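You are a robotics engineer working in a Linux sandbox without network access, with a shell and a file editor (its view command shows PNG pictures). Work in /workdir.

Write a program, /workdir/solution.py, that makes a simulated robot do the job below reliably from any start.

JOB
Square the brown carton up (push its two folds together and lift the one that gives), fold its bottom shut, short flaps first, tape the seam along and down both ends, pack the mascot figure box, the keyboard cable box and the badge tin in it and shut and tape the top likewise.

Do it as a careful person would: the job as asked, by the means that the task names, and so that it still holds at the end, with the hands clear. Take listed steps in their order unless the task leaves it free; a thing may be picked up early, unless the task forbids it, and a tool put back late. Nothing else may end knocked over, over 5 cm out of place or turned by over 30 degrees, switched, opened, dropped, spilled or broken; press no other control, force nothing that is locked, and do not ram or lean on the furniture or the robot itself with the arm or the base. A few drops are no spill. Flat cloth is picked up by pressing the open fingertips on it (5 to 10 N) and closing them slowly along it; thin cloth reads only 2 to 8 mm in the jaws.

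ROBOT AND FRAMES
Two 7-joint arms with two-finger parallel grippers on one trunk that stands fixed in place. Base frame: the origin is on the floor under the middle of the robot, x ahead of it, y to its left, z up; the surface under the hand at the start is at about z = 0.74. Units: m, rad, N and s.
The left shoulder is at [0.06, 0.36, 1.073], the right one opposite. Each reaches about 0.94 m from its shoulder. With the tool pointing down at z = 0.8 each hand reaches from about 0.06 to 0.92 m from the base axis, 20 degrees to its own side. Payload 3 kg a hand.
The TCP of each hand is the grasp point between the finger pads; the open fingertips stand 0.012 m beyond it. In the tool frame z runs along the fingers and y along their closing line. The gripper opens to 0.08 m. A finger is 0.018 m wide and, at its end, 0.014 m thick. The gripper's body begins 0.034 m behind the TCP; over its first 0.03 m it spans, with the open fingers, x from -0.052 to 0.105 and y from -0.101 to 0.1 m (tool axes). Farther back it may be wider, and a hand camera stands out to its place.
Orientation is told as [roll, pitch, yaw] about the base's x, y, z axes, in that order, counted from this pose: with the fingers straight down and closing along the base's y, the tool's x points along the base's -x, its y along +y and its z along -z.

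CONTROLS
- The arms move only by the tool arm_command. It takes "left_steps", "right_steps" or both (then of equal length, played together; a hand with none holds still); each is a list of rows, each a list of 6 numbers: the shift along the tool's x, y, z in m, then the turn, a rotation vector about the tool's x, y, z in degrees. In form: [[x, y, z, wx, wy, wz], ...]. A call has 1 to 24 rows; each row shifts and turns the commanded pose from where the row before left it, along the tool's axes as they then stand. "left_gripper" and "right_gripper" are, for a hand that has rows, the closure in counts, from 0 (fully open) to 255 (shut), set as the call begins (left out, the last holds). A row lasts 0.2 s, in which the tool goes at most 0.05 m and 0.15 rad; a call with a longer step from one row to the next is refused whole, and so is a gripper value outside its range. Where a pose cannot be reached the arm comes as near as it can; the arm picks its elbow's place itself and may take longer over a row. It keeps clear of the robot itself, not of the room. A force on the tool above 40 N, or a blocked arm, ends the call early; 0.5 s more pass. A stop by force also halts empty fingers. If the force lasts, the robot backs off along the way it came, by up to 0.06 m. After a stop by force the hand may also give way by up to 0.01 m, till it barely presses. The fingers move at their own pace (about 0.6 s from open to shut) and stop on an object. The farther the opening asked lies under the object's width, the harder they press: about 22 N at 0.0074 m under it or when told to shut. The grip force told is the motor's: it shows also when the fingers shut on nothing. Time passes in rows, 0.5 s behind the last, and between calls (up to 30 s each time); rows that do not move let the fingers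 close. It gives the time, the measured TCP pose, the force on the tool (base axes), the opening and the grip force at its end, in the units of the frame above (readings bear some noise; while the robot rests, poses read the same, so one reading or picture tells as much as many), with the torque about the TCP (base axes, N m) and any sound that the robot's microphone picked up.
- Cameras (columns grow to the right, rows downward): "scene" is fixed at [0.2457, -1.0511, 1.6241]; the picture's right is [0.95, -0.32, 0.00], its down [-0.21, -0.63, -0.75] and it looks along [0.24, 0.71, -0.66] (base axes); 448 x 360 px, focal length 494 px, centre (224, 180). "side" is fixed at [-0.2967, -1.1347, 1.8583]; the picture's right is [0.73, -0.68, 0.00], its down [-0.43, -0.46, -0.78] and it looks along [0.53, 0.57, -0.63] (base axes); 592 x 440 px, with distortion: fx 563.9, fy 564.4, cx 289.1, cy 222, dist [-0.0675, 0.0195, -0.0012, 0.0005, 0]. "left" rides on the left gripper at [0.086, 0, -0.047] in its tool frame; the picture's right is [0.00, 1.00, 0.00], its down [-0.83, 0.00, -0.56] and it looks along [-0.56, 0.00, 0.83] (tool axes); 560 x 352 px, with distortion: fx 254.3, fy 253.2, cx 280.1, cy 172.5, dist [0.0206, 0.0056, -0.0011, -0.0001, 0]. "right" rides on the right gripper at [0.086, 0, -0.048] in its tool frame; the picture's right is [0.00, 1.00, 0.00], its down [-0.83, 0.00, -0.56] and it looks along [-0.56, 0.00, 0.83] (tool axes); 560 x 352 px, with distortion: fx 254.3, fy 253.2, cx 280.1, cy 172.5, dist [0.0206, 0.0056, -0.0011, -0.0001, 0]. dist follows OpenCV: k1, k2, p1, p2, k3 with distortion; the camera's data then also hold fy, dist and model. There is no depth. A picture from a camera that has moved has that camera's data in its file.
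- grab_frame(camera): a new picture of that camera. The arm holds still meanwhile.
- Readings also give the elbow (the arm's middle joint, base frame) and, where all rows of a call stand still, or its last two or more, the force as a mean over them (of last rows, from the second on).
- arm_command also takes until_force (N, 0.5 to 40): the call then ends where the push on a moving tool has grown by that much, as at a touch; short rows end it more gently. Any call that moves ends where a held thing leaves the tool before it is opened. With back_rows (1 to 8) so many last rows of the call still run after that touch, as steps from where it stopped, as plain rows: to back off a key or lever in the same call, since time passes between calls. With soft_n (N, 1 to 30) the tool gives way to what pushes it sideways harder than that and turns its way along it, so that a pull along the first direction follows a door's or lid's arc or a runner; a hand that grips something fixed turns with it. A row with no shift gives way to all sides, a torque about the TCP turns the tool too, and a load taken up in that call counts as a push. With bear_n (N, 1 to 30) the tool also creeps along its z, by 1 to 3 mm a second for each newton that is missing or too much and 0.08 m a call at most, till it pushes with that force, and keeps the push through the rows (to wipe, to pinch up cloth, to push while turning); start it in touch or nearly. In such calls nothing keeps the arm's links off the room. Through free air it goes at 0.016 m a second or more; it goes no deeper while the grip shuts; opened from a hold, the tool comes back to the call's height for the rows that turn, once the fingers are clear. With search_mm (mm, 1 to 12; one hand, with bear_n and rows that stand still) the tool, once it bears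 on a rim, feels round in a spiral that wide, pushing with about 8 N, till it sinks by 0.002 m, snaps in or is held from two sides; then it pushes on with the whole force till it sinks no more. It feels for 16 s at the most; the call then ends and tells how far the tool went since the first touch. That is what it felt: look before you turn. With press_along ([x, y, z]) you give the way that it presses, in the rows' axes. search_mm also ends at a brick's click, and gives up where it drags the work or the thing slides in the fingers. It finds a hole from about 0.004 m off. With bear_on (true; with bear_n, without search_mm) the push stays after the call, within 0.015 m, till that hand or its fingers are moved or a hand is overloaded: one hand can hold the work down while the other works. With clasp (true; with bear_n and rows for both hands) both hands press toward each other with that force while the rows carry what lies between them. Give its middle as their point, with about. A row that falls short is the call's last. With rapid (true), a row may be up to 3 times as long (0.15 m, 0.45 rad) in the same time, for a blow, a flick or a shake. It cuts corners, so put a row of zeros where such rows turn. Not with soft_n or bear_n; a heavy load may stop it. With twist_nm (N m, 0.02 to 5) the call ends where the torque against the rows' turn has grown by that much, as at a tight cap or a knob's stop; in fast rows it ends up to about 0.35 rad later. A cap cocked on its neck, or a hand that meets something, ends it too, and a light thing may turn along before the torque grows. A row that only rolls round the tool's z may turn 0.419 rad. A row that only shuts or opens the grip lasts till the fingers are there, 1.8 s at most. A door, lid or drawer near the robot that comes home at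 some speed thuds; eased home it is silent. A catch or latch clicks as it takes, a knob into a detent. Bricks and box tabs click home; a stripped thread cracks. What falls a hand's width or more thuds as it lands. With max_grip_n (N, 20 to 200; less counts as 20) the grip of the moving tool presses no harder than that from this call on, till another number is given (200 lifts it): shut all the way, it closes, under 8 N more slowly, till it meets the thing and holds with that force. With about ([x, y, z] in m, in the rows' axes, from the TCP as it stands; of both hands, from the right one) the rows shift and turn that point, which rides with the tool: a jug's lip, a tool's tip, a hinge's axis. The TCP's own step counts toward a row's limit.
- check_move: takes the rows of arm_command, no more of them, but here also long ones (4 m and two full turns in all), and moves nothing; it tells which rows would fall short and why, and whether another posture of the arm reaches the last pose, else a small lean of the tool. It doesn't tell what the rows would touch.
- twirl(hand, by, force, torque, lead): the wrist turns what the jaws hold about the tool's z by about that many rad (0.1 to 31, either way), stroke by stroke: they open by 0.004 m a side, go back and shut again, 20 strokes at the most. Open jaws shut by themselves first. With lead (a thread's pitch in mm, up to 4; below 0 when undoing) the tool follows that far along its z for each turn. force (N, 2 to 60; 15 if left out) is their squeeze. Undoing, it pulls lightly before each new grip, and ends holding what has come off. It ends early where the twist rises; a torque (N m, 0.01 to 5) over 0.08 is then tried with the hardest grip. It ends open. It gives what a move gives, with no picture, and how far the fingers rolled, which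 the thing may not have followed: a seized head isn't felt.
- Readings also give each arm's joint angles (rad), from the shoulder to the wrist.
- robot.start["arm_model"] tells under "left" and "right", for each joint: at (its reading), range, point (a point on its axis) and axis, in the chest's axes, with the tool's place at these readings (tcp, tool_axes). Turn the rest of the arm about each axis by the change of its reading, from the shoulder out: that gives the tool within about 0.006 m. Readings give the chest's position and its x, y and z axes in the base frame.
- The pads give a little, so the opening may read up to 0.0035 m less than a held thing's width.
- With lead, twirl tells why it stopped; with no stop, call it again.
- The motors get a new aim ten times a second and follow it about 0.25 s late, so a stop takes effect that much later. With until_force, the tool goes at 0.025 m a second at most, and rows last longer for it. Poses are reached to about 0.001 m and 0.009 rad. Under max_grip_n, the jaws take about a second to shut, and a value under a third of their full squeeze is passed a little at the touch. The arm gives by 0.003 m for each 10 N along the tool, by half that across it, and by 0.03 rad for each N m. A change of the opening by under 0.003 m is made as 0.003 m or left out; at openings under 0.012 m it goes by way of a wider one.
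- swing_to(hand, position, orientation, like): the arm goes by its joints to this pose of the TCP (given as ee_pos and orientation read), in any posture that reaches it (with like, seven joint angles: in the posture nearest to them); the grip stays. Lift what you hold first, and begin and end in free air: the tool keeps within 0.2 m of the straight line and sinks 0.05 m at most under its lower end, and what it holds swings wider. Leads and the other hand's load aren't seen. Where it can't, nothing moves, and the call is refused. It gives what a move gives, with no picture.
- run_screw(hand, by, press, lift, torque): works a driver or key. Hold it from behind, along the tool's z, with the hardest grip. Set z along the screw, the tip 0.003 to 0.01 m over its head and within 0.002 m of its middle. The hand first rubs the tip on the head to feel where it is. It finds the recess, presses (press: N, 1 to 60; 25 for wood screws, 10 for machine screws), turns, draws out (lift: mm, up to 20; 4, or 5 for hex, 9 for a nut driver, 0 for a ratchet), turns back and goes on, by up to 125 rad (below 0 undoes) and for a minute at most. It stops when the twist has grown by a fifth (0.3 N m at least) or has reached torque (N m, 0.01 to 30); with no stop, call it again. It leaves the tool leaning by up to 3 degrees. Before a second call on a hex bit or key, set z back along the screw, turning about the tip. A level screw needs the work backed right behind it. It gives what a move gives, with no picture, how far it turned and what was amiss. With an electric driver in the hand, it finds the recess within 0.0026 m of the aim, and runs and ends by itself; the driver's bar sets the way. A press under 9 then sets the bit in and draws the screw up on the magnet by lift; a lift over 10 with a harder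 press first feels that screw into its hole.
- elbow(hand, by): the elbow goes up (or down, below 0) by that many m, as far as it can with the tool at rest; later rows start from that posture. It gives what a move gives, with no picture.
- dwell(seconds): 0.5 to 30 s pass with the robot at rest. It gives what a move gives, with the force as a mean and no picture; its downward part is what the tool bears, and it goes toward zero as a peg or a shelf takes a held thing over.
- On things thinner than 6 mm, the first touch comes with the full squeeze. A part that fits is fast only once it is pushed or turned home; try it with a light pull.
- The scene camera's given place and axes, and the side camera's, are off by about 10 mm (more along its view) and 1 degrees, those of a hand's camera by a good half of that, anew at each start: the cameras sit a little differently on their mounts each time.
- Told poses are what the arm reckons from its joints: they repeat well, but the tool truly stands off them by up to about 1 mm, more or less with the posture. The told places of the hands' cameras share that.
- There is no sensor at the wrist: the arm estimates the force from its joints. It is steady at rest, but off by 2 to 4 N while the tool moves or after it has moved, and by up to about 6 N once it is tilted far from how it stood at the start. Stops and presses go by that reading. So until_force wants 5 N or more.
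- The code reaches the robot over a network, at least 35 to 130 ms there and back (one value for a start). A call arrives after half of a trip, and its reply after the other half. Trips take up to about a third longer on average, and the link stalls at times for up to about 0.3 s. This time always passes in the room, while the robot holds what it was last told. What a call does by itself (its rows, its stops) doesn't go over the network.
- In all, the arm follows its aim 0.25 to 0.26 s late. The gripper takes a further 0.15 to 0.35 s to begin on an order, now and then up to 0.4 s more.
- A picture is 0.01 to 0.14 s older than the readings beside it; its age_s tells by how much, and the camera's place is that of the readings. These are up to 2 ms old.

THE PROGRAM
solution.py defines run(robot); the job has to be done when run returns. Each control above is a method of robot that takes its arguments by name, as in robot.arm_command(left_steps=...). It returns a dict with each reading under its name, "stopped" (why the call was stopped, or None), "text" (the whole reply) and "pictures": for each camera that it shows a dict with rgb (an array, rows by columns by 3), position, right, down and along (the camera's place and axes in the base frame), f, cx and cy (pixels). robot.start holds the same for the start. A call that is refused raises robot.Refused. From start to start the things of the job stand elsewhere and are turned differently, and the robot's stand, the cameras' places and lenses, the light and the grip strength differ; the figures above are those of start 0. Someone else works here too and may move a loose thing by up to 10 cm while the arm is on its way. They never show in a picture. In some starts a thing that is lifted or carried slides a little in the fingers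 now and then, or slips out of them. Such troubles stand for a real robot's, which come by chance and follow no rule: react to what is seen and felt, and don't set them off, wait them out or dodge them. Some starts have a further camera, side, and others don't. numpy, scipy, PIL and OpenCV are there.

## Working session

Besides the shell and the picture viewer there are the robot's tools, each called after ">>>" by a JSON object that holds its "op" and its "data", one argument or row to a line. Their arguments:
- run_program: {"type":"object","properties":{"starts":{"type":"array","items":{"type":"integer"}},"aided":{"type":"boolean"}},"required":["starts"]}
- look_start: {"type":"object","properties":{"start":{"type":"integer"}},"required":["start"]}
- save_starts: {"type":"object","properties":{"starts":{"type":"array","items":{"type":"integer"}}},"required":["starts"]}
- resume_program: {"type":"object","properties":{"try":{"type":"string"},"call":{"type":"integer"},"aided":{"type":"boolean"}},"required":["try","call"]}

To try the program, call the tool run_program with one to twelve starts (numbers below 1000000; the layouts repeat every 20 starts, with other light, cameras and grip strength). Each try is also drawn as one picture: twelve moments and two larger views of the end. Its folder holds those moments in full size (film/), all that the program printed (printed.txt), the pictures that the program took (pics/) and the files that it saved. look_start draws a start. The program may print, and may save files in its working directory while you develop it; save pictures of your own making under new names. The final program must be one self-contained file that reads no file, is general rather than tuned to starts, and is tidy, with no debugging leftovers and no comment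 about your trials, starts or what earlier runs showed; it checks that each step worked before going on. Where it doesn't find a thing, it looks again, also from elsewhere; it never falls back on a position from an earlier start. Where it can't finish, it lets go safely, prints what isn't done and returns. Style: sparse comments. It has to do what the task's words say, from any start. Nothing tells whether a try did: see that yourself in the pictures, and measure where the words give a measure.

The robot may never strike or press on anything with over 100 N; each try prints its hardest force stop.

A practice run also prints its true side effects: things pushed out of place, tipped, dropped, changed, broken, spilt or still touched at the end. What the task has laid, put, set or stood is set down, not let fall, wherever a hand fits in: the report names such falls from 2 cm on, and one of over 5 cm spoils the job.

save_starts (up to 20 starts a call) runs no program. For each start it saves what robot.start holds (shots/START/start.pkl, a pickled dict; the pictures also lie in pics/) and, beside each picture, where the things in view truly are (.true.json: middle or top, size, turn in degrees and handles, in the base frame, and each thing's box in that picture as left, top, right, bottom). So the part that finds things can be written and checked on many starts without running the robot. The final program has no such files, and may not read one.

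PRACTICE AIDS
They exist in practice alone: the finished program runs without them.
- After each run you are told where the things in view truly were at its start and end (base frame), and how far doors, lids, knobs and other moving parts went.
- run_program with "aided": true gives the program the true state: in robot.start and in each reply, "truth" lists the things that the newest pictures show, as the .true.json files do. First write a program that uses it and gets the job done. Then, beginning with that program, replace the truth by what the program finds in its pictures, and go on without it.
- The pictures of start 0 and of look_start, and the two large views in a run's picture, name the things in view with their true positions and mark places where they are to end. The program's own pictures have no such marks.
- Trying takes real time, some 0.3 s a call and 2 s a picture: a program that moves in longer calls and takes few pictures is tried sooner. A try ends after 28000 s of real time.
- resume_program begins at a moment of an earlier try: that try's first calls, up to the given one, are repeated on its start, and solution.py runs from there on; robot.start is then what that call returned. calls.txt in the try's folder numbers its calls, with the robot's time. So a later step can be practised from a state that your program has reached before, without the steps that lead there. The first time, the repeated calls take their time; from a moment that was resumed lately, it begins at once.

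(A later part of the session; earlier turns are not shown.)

>>> {"op": "run_program", "data": {
  "starts": [20,22,27,30,35,36],
  "aided": true
}}

```text
start 20: the program ran to its end; ended at 938 s after 670 calls; force stops 0; side effects: keyboard cable box was let fall 4 cm into its place; picture: runs/073_start20/film.png
truly, at the start (base frame, m): brown carton middle [0.515, -0.175, 0.742], turned -90.0 degrees; mascot figure box middle [0.445, 0.006, 0.767], turned 174.0 degrees; brown carton inside top [0.47, -0.175, 0.818], turned -90.0 degrees; keyboard cable box middle [0.461, 0.1, 0.762], turned 170.0 degrees; badge tin middle [0.477, 0.194, 0.761], turned 170.0 degrees; brown carton back bottom flap middle [0.426, -0.325, 0.751], turned to 0.0 degrees (shut 90.0, open 0.0); brown carton back wall middle [0.515, -0.325, 0.751], turned to 178.0 degrees (shut 90.0, open 0.0); brown carton right wall middle [0.515, -0.355, 0.744], turned to 2.0 degrees (shut 90.0, open 0.0); brown carton back top flap middle [0.604, -0.325, 0.751], turned to 0.0 degrees (shut 90.0, open 0.0); brown carton front bottom flap middle [0.426, -0.175, 0.742], turned to 0.0 degrees (shut 90.0, open 0.0); red tape gun middle [0.535, -0.525, 0.769], turned 10.0 degrees; brown carton left bottom flap middle [0.43, -0.145, 0.748], turned to 0.0 degrees (shut 90.0, open 0.0); brown carton left wall middle [0.515, -0.145, 0.748], turned to 2.0 degrees (shut 90.0, open 0.0); brown carton front top flap middle [0.604, -0.175, 0.742], turned to 0.0 degrees (shut 90.0, open 0.0); brown carton left top flap middle [0.6, -0.145, 0.748], turned to 0.0 degrees (shut 90.0, open 0.0); purple lead middle [0.655, 0.295, 0.743]
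truly, at the end (base frame, m): brown carton middle [0.396, -0.235, 0.792], turned 88.0 degrees; mascot figure box middle [0.455, -0.261, 0.767], turned -2.0 degrees; brown carton inside top [0.472, -0.238, 0.748], turned 88.0 degrees; keyboard cable box middle [0.452, -0.202, 0.763], turned -4.0 degrees; badge tin middle [0.431, -0.234, 0.801], turned -142.0 degrees; brown carton left top flap middle [0.469, -0.346, 0.877], turned to -1.4 degrees (shut 90.0, open 0.0); red tape gun middle [0.537, -0.526, 0.769], turned 10.0 degrees; brown carton back top flap middle [0.549, -0.24, 0.881], turned to -0.1 degrees (shut 90.0, open 0.0); purple lead middle [0.655, 0.295, 0.743]
truly, parts that move: brown carton back bottom flap turns from 90 (shut) to 0 (open) degrees: 0 at the start, 0 to 90.3 on the way, 90 at the end; brown carton back wall turns from 90 (shut) to 0 (open) degrees: 178 at the start, 45 to 178 on the way, 90.1 at the end; brown carton right wall turns from 90 (shut) to 0 (open) degrees: 2 at the start, 2 to 135 on the way, 89.9 at the end; brown carton back top flap turns from 90 (shut) to 0 (open) degrees: 0 at the start, -0.3 to 1.2 on the way, -0.1 at the end; brown carton front bottom flap turns from 90 (shut) to 0 (open) degrees: 0 at the start, -2.1 to 90.3 on the way, 90.1 at the end; brown carton left bottom flap turns from 90 (shut) to 0 (open) degrees: 0 at the start, -0.3 to 123.9 on the way, 89.8 at the end; brown carton left wall turns from 90 (shut) to 0 (open) degrees: 2 at the start, 2 to 135 on the way, 89.9 at the end; brown carton front top flap turns from 90 (shut) to 0 (open) degrees: 0 at the start, -2.1 to 1.7 on the way, 0.1 at the end
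Could not pack the mascot figure box: stopped in row 4 (left hand): the held thing left the tool; the commanded pose is now the measured one
Could not pack the keyboard cable box: stopped in row 4 (left hand): the held thing left the tool; the commanded pose is now the measured one
Could not pack the badge tin: the badge tin is not seen
Could not pack the badge tin: the badge tin is not seen
Could not pack the badge tin: the badge tin is not seen
NOT DONE badg

start 22: the program ran to its end; ended at 1065 s after 646 calls; force stops 0; side effects: keyboard cable box was let fall 4 cm into its place; picture: runs/073_start22/film.png
truly, at the start (base frame, m): brown carton middle [0.415, -0.075, 0.742], turned -90.0 degrees; mascot figure box middle [0.322, 0.142, 0.767], turned 88.0 degrees; brown carton inside top [0.37, -0.075, 0.818], turned -90.0 degrees; keyboard cable box middle [0.416, 0.132, 0.762], turned 84.0 degrees; badge tin middle [0.51, 0.122, 0.761], turned 84.0 degrees; brown carton back top flap middle [0.504, -0.225, 0.751], turned to 0.0 degrees (shut 90.0, open 0.0); brown carton back wall middle [0.415, -0.225, 0.751], turned to 178.0 degrees (shut 90.0, open 0.0); brown carton right wall middle [0.415, -0.255, 0.744], turned to 2.0 degrees (shut 90.0, open 0.0); brown carton front top flap middle [0.504, -0.075, 0.742], turned to 0.0 degrees (shut 90.0, open 0.0); brown carton left top flap middle [0.5, -0.045, 0.748], turned to 0.0 degrees (shut 90.0, open 0.0); red tape gun middle [0.434, -0.409, 0.769], turned 17.0 degrees; brown carton back bottom flap middle [0.326, -0.225, 0.751], turned to 0.0 degrees (shut 90.0, open 0.0); brown carton left wall middle [0.415, -0.045, 0.748], turned to 2.0 degrees (shut 90.0, open 0.0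); brown carton right bottom flap middle [0.33, -0.255, 0.744], turned to -0.0 degrees (shut 90.0, open 0.0); carton leaflet middle [0.787, -0.148, 0.873], turned -80.0 degrees; brown carton front bottom flap middle [0.326, -0.075, 0.742], turned to 0.0 degrees (shut 90.0, open 0.0)
truly, at the end (base frame, m): brown carton middle [0.434, -0.145, 0.792], turned 93.0 degrees; mascot figure box middle [0.496, -0.167, 0.767], turned -177.0 degrees; brown carton inside top [0.51, -0.141, 0.748], turned 93.0 degrees; keyboard cable box middle [0.486, -0.104, 0.763], turned -180.0 degrees; badge tin middle [0.469, -0.128, 0.798], turned 140.0 degrees; brown carton back top flap middle [0.557, -0.138, 0.867], turned to 52.1 degrees (shut 90.0, open 0.0); brown carton front top flap middle [0.464, -0.144, 0.866], turned to 52.1 degrees (shut 90.0, open 0.0); brown carton right top flap middle [0.506, -0.072, 0.841], turned to 87.1 degrees (shut 90.0, open 0.0); brown carton left top flap middle [0.514, -0.21, 0.841], turned to 87.1 degrees (shut 90.0, open 0.0); brown carton back wall middle [0.587, -0.137, 0.792], turned to 90.1 degrees (shut 90.0, open 0.0); brown carton left wall middle [0.517, -0.248, 0.792], turned to 89.9 degrees (shut 90.0, open 0.0); brown carton right wall middle [0.504, -0.034, 0.792], turned to 89.9 degrees (shut 90.0, open 0.0); carton leaflet middle [0.787, -0.148, 0.873], turned -80.0 degrees; brown carton right bottom flap middle [0.506, -0.072, 0.745], turned to 89.7 degrees (shut 90.0, open 0.0); brown carton left bottom flap middle [0.514, -0.21, 0.745], turned to 89.7 degrees (shut 90.0, open 0.0); brown carton back bottom flap middle [0.549, -0.139, 0.742], turned to 90.0 degrees (shut 90.0, open 0.0)
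truly, parts that move: brown carton back top flap turns from 90 (shut) to 0 (open) degrees: 0 at the start, -1.2 to 90.3 on the way, 52.1 at the end; brown carton back wall turns from 90 (shut) to 0 (open) degrees: 178 at the start, 45 to 178 on the way, 90.1 at the end; brown carton right wall turns from 90 (shut) to 0 (open) degrees: 2 at the start, 2 to 135 on the way, 89.9 at the end; brown carton front top flap turns from 90 (shut) to 0 (open) degrees: 0 at the start, -2.1 to 90.3 on the way, 52.1 at the end; brown carton left top flap turns from 90 (shut) to 0 (open) degrees: 0 at the start, -2.7 to 121.4 on the way, 87.1 at the end; brown carton back bottom flap turns from 90 (shut) to 0 (open) degrees: 0 at the start, 0 to 90.3 on the way, 90 at the end; brown carton left wall turns from 90 (shut) to 0 (open) degrees: 2 at the start, 2 to 135 on the way, 89.9 at the end; brown carton right bottom flap turns from 90 (shut) to 0 (open) degrees: -0 at the start, -0 to 122.3 on the way, 89.7 at the end
Could not fold the top shut: the flaps do not stay folded
Could not fold the top shut: the flaps do not stay folded
Could not fold the top shut: the flaps do not stay folded
NOT DONE foldT

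start 27: the program ran to its end; ended at 827 s after 619 calls; force stops 0; side effects: keyboard cable box was let fall 3 cm into its place; picture: runs/073_start27/film.png
truly, at the start (base frame, m): brown carton middle [0.511, -0.201, 0.742], turned -78.0 degrees; mascot figure box middle [0.583, 0.029, 0.767], turned -90.0 degrees; brown carton inside top [0.467, -0.21, 0.818], turned -78.0 degrees; keyboard cable box middle [0.488, 0.036, 0.762], turned -94.0 degrees; badge tin middle [0.394, 0.043, 0.761], turned -94.0 degrees; brown carton back wall middle [0.543, -0.347, 0.751], turned to 178.0 degrees (shut 90.0, open 0.0); brown carton back bottom flap middle [0.456, -0.366, 0.751], turned to 0.0 degrees (shut 90.0, open 0.0); brown carton right bottom flap middle [0.467, -0.395, 0.744], turned to -0.0 degrees (shut 90.0, open 0.0); brown carton back top flap middle [0.63, -0.328, 0.751], turned to 0.0 degrees (shut 90.0, open 0.0); brown carton right top flap middle [0.633, -0.358, 0.744], turned to -0.0 degrees (shut 90.0, open 0.0); red tape gun middle [0.525, -0.541, 0.769], turned 18.0 degrees; field recorder middle [0.83, 0.135, 0.77], turned -90.0 degrees; blue lead middle [0.684, 0.245, 0.743]; purple lead middle [0.605, 0.245, 0.743]; headphone amp middle [0.83, 0.265, 0.777], turned -90.0 degrees; brown carton front bottom flap middle [0.424, -0.22, 0.742], turned to 0.1 degrees (shut 90.0, open 0.0)
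truly, at the end (base frame, m): brown carton middle [0.397, -0.224, 0.792], turned 94.0 degrees; mascot figure box middle [0.459, -0.243, 0.767], turned 4.0 degrees; brown carton inside top [0.474, -0.219, 0.748], turned 94.0 degrees; keyboard cable box middle [0.45, -0.181, 0.763], turned 1.0 degrees; badge tin middle [0.432, -0.206, 0.799], turned -40.0 degrees; brown carton left top flap middle [0.482, -0.326, 0.877], turned to -1.5 degrees (shut 90.0, open 0.0); red tape gun middle [0.526, -0.543, 0.769], turned 18.0 degrees; purple lead middle [0.605, 0.245, 0.743]; brown carton back top flap middle [0.551, -0.213, 0.881], turned to -0.5 degrees (shut 90.0, open 0.0); purple plug middle [0.626, 0.385, 0.745], turned 0.0 degrees; blue lead middle [0.684, 0.245, 0.743]; blue plug middle [0.664, 0.395, 0.747], turned 0.0 degrees; purple plug middle [0.584, 0.385, 0.745], turned 0.0 degrees
truly, parts that move: brown carton back wall turns from 90 (shut) to 0 (open) degrees: 178 at the start, 45 to 178 on the way, 90.1 at the end; brown carton back bottom flap turns from 90 (shut) to 0 (open) degrees: 0 at the start, -0.2 to 90.3 on the way, 90 at the end; brown carton right bottom flap turns from 90 (shut) to 0 (open) degrees: -0 at the start, -0 to 121.4 on the way, 89.8 at the end; brown carton back top flap turns from 90 (shut) to 0 (open) degrees: 0 at the start, -1.1 to 1.4 on the way, -0.5 at the end; brown carton right top flap turns from 90 (shut) to 0 (open) degrees: -0 at the start, -1.5 to -0 on the way, -1.4 at the end; brown carton front bottom flap turns from 90 (shut) to 0 (open) degrees: 0.1 at the start, -2.2 to 90.3 on the way, 90.1 at the end; brown carton left wall turns from 90 (shut) to 0 (open) degrees: 2 at the start, 2 to 135 on the way,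 89.9 at the end; brown carton front top flap turns from 90 (shut) to 0 (open) degrees: 0.1 at the start, -2.1 to 1.1 on the way, 0.5 at the end
Could not pack the badge tin: the badge tin is not seen
Could not pack the badge tin: the badge tin is not seen
Could not pack the badge tin: the badge tin is not seen
NOT DONE badg

start 30: the program ran to its end; ended at 815 s after 578 calls; force stops 0; side effects: keyboard cable box was let fall 4 cm into its place; picture: runs/073_start30/film.png
truly, at the start (base frame, m): brown carton middle [0.499, -0.027, 0.742], turned -104.0 degrees; mascot figure box middle [0.472, 0.374, 0.767], turned 16.0 degrees; brown carton inside top [0.456, -0.016, 0.818], turned -104.0 degrees; keyboard cable box middle [0.492, 0.281, 0.762], turned 12.0 degrees; badge tin middle [0.513, 0.188, 0.761], turned 12.0 degrees; prize board middle [0.492, 0.281, 0.743], turned 12.0 degrees; brown carton left wall middle [0.506, 0.002, 0.748], turned to 2.0 degrees (shut 90.0, open 0.0); brown carton back wall middle [0.463, -0.172, 0.751], turned to 178.0 degrees (shut 90.0, open 0.0); brown carton front bottom flap middle [0.413, -0.006, 0.742], turned to 0.0 degrees (shut 90.0, open 0.0); brown carton left bottom flap middle [0.424, 0.023, 0.748], turned to 0.0 degrees (shut 90.0, open 0.0); brown carton back bottom flap middle [0.377, -0.151, 0.751], turned to 0.0 degrees (shut 90.0, open 0.0); brown carton left top flap middle [0.589, -0.018, 0.748], turned to 0.0 degrees (shut 90.0, open 0.0); brown carton front top flap middle [0.585, -0.048, 0.742], turned to 0.0 degrees (shut 90.0, open 0.0); brown carton back top flap middle [0.549, -0.194, 0.751], turned to 0.0 degrees (shut 90.0, open 0.0); brown carton right wall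 middle [0.456, -0.202, 0.744], turned to 2.0 degrees (shut 90.0, open 0.0); purple lead middle [0.655, 0.445, 0.743]
truly, at the end (base frame, m): brown carton middle [0.394, -0.082, 0.792], turned 87.0 degrees; brown carton inside top [0.471, -0.086, 0.748], turned 87.0 degrees; keyboard cable box middle [0.451, -0.038, 0.763], turned 175.0 degrees; badge tin middle [0.433, -0.072, 0.799], turned 58.0 degrees; purple t-shirt middle [0.763, -0.561, 0.784], its own corners (two of the hem, then the upper outer ends) [[0.755, -0.468, 0.743], [0.781, -0.572, 0.742], [0.634, -0.481, 0.752], [0.822, -0.493, 0.741]], the middle of its top edge [0.731, -0.672, 0.745], 12% lying open; brown carton right top flap middle [0.477, 0.022, 0.877], turned to -1.5 degrees (shut 90.0, open 0.0); red tape gun middle [0.561, -0.373, 0.769], turned 10.0 degrees
truly, parts that move: brown carton left wall turns from 90 (shut) to 0 (open) degrees: 2 at the start, 2 to 135 on the way, 89.9 at the end; brown carton back wall turns from 90 (shut) to 0 (open) degrees: 178 at the start, 45 to 178 on the way, 90.1 at the end; brown carton front bottom flap turns from 90 (shut) to 0 (open) degrees: 0 at the start, -2 to 90.3 on the way, 90.2 at the end; brown carton left bottom flap turns from 90 (shut) to 0 (open) degrees: 0 at the start, 0 to 122.5 on the way, 89.8 at the end; brown carton back bottom flap turns from 90 (shut) to 0 (open) degrees: 0 at the start, 0 to 90.3 on the way, 90.1 at the end; brown carton left top flap turns from 90 (shut) to 0 (open) degrees: 0 at the start, -2.2 to 0 on the way, -1.4 at the end; brown carton front top flap turns from 90 (shut) to 0 (open) degrees: 0 at the start, 0 to 1.3 on the way, 1.3 at the end; brown carton back top flap turns from 90 (shut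) to 0 (open) degrees: 0 at the start, -0.8 to 1.4 on the way, -0.4 at the end
Could not pack the badge tin: the badge tin is not seen
Could not pack the badge tin: the badge tin is not seen
Could not pack the badge tin: the badge tin is not seen
NOT DONE badg

start 35: the program ran to its end; ended at 757 s after 504 calls; force stops 0; side effects: none; picture: runs/073_start35/film.png
truly, at the start (base frame, m): brown carton middle [0.398, -0.161, 0.742], turned -6.0 degrees; mascot figure box middle [0.406, 0.229, 0.767], turned 11.0 degrees; brown carton inside top [0.393, -0.206, 0.818], turned -6.0 degrees; keyboard cable box middle [0.419, 0.135, 0.762], turned 7.0 degrees; badge tin middle [0.431, 0.04, 0.761], turned 7.0 degrees; field recorder middle [0.78, 0.185, 0.77], turned -90.0 degrees; red tape gun middle [0.43, -0.49, 0.769], turned -1.0 degrees; brown carton back bottom flap middle [0.538, -0.266, 0.751], turned to 0.0 degrees (shut 90.0, open 0.0); blue lead middle [0.634, 0.295, 0.743]; brown carton front bottom flap middle [0.389, -0.25, 0.742], turned to 0.0 degrees (shut 90.0, open 0.0); brown carton left bottom flap middle [0.359, -0.243, 0.748], turned to 0.0 degrees (shut 90.0, open 0.0); headphone amp middle [0.78, 0.315, 0.777], turned -90.0 degrees; purple lead middle [0.555, 0.295, 0.743]; brown carton back wall middle [0.547, -0.178, 0.751], turned to 178.0 degrees (shut 90.0, open 0.0); brown carton left wall middle [0.368, -0.158, 0.748], turned to 2.0 degrees (shut 90.0, open 0.0); prize board middle [0.419, 0.135, 0.743], turned 7.0 degrees
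truly, at the end (base frame, m): brown carton middle [0.397, -0.22, 0.792], turned 91.0 degrees; mascot figure box middle [0.407, 0.198, 0.767], turned 11.0 degrees; brown carton inside top [0.473, -0.219, 0.748], turned 91.0 degrees; keyboard cable box middle [0.42, 0.134, 0.762], turned 7.0 degrees; badge tin middle [0.432, 0.041, 0.761], turned 8.0 degrees; brown carton left top flap middle [0.476, -0.326, 0.877], turned to 0.2 degrees (shut 90.0, open 0.0); brown carton front top flap middle [0.397, -0.22, 0.881], turned to -0.2 degrees (shut 90.0, open 0.0); prize board middle [0.42, 0.135, 0.743], turned 8.0 degrees; brown carton back top flap middle [0.55, -0.218, 0.881], turned to -0.1 degrees (shut 90.0, open 0.0); brown carton left wall middle [0.476, -0.326, 0.792], turned to 89.9 degrees (shut 90.0, open 0.0); purple lead middle [0.555, 0.295, 0.743]; brown carton right top flap middle [0.471, -0.112, 0.877], turned to -0.0 degrees (shut 90.0, open 0.0); red tape gun middle [0.429, -0.511, 0.769], turned 3.0 degrees; blue lead middle [0.634, 0.295, 0.743]; purple plug middle [0.534, 0.435, 0.745], turned 0.0 degrees; brown carton left bottom flap middle [0.475, -0.288, 0.746], turned to 89.9 degrees (shut 90.0, open 0.0)
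truly, parts that move: brown carton back bottom flap turns from 90 (shut) to 0 (open) degrees: 0 at the start, -0.1 to 90.3 on the way, 90.1 at the end; brown carton front bottom flap turns from 90 (shut) to 0 (open) degrees: 0 at the start, -2.1 to 90.3 on the way, 90.2 at the end; brown carton left bottom flap turns from 90 (shut) to 0 (open) degrees: 0 at the start, 0 to 121.3 on the way, 89.9 at the end; brown carton back wall turns from 90 (shut) to 0 (open) degrees: 178 at the start, 45 to 178 on the way, 90.1 at the end; brown carton left wall turns from 90 (shut) to 0 (open) degrees: 2 at the start, 2 to 135 on the way, 89.9 at the end; brown carton back top flap turns from 90 (shut) to 0 (open) degrees: 0 at the start, -0.5 to 1.5 on the way, -0.1 at the end; brown carton right top flap turns from 90 (shut) to 0 (open) degrees: -0 at the start, -0 to -0 on the way, -0 at the end; brown carton front top flap turns from 90 (shut) to 0 (open) degrees: 0 at the start, -2.1 to 1.2 on the way, -0.2 at the end
Could not square the carton up: left hand out of reach, approached as far as the arm can
Could not pack the mascot figure box: the mascot figure box cannot be picked up
Could not pack the mascot figure box: the mascot figure box cannot be picked up
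Could not pack the mascot figure box: the mascot figure box cannot be picked up
NOT DONE masc

start 36: the program ran to its end; ended at 865 s after 615 calls; force stops 0; side effects: keyboard cable box was let fall 4 cm into its place; picture: runs/073_start36/film.png
truly, at the start (base frame, m): brown carton middle [0.485, -0.023, 0.742], turned -76.0 degrees; mascot figure box middle [0.478, 0.212, 0.767], turned 87.0 degrees; brown carton inside top [0.442, -0.034, 0.818], turned -76.0 degrees; keyboard cable box middle [0.572, 0.202, 0.762], turned 84.0 degrees; badge tin middle [0.667, 0.191, 0.761], turned 84.0 degrees; brown carton back wall middle [0.52, -0.169, 0.751], turned to 178.0 degrees (shut 90.0, open 0.0); prize board middle [0.572, 0.202, 0.743], turned 84.0 degrees; brown carton back top flap middle [0.607, -0.148, 0.751], turned to 0.0 degrees (shut 90.0, open 0.0); brown carton back bottom flap middle [0.434, -0.19, 0.751], turned to 0.0 degrees (shut 90.0, open 0.0); brown carton right bottom flap middle [0.445, -0.218, 0.744], turned to -0.0 degrees (shut 90.0, open 0.0); brown carton left wall middle [0.478, 0.006, 0.748], turned to 2.0 degrees (shut 90.0, open 0.0); brown carton front top flap middle [0.572, -0.003, 0.742], turned to 0.0 degrees (shut 90.0, open 0.0); brown carton left top flap middle [0.561, 0.026, 0.748], turned to 0.0 degrees (shut 90.0, open 0.0); brown carton front bottom flap middle [0.399, -0.044, 0.742], turned to 0.0 degrees (shut 90.0, open 0.0); brown carton left bottom flap middle [0.396, -0.014, 0.748], turned to 0.0 degrees (shut 90.0, open 0.0); purple lead middle [0.605, 0.445, 0.743]
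truly, at the end (base frame, m): brown carton middle [0.397, -0.037, 0.792], turned 88.0 degrees; mascot figure box middle [0.456, -0.062, 0.767], turned 177.0 degrees; brown carton inside top [0.474, -0.04, 0.748], turned 88.0 degrees; keyboard cable box middle [0.455, -0.002, 0.763], turned 176.0 degrees; badge tin middle [0.432, -0.037, 0.801], turned -134.0 degrees; brown carton right top flap middle [0.479, 0.067, 0.877], turned to -1.4 degrees (shut 90.0, open 0.0); purple t-shirt middle [0.713, -0.561, 0.784], its own corners (two of the hem, then the upper outer ends) [[0.705, -0.468, 0.743], [0.731, -0.572, 0.742], [0.584, -0.481, 0.752], [0.772, -0.493, 0.741]], the middle of its top edge [0.681, -0.672, 0.745], 12% lying open; prize board middle [0.572, 0.202, 0.743], turned 84.0 degrees
truly, parts that move: brown carton back wall turns from 90 (shut) to 0 (open) degrees: 178 at the start, 45 to 178 on the way, 90.2 at the end; brown carton back top flap turns from 90 (shut) to 0 (open) degrees: 0 at the start, -0.8 to 1.8 on the way, -0.5 at the end; brown carton back bottom flap turns from 90 (shut) to 0 (open) degrees: 0 at the start, 0 to 90.3 on the way, 90 at the end; brown carton right bottom flap turns from 90 (shut) to 0 (open) degrees: -0 at the start, -0 to 121.5 on the way, 89.8 at the end; brown carton left wall turns from 90 (shut) to 0 (open) degrees: 2 at the start, 2 to 135 on the way, 89.8 at the end; brown carton front top flap turns from 90 (shut) to 0 (open) degrees: 0 at the start, -2.2 to 1.8 on the way, 0.5 at the end; brown carton left top flap turns from 90 (shut) to 0 (open) degrees: 0 at the start, -2.7 to 0.1 on the way, -1.4 at the end; brown carton front bottom flap turns from 90 (shut) to 0 (open) degrees: 0 at the start, -2.2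 to 90.3 on the way, 90.1 at the end
Could not pack the badge tin: the badge tin is not seen
Could not pack the badge tin: the badge tin is not seen
Could not pack the badge tin: the badge tin is not seen
NOT DONE badg
```

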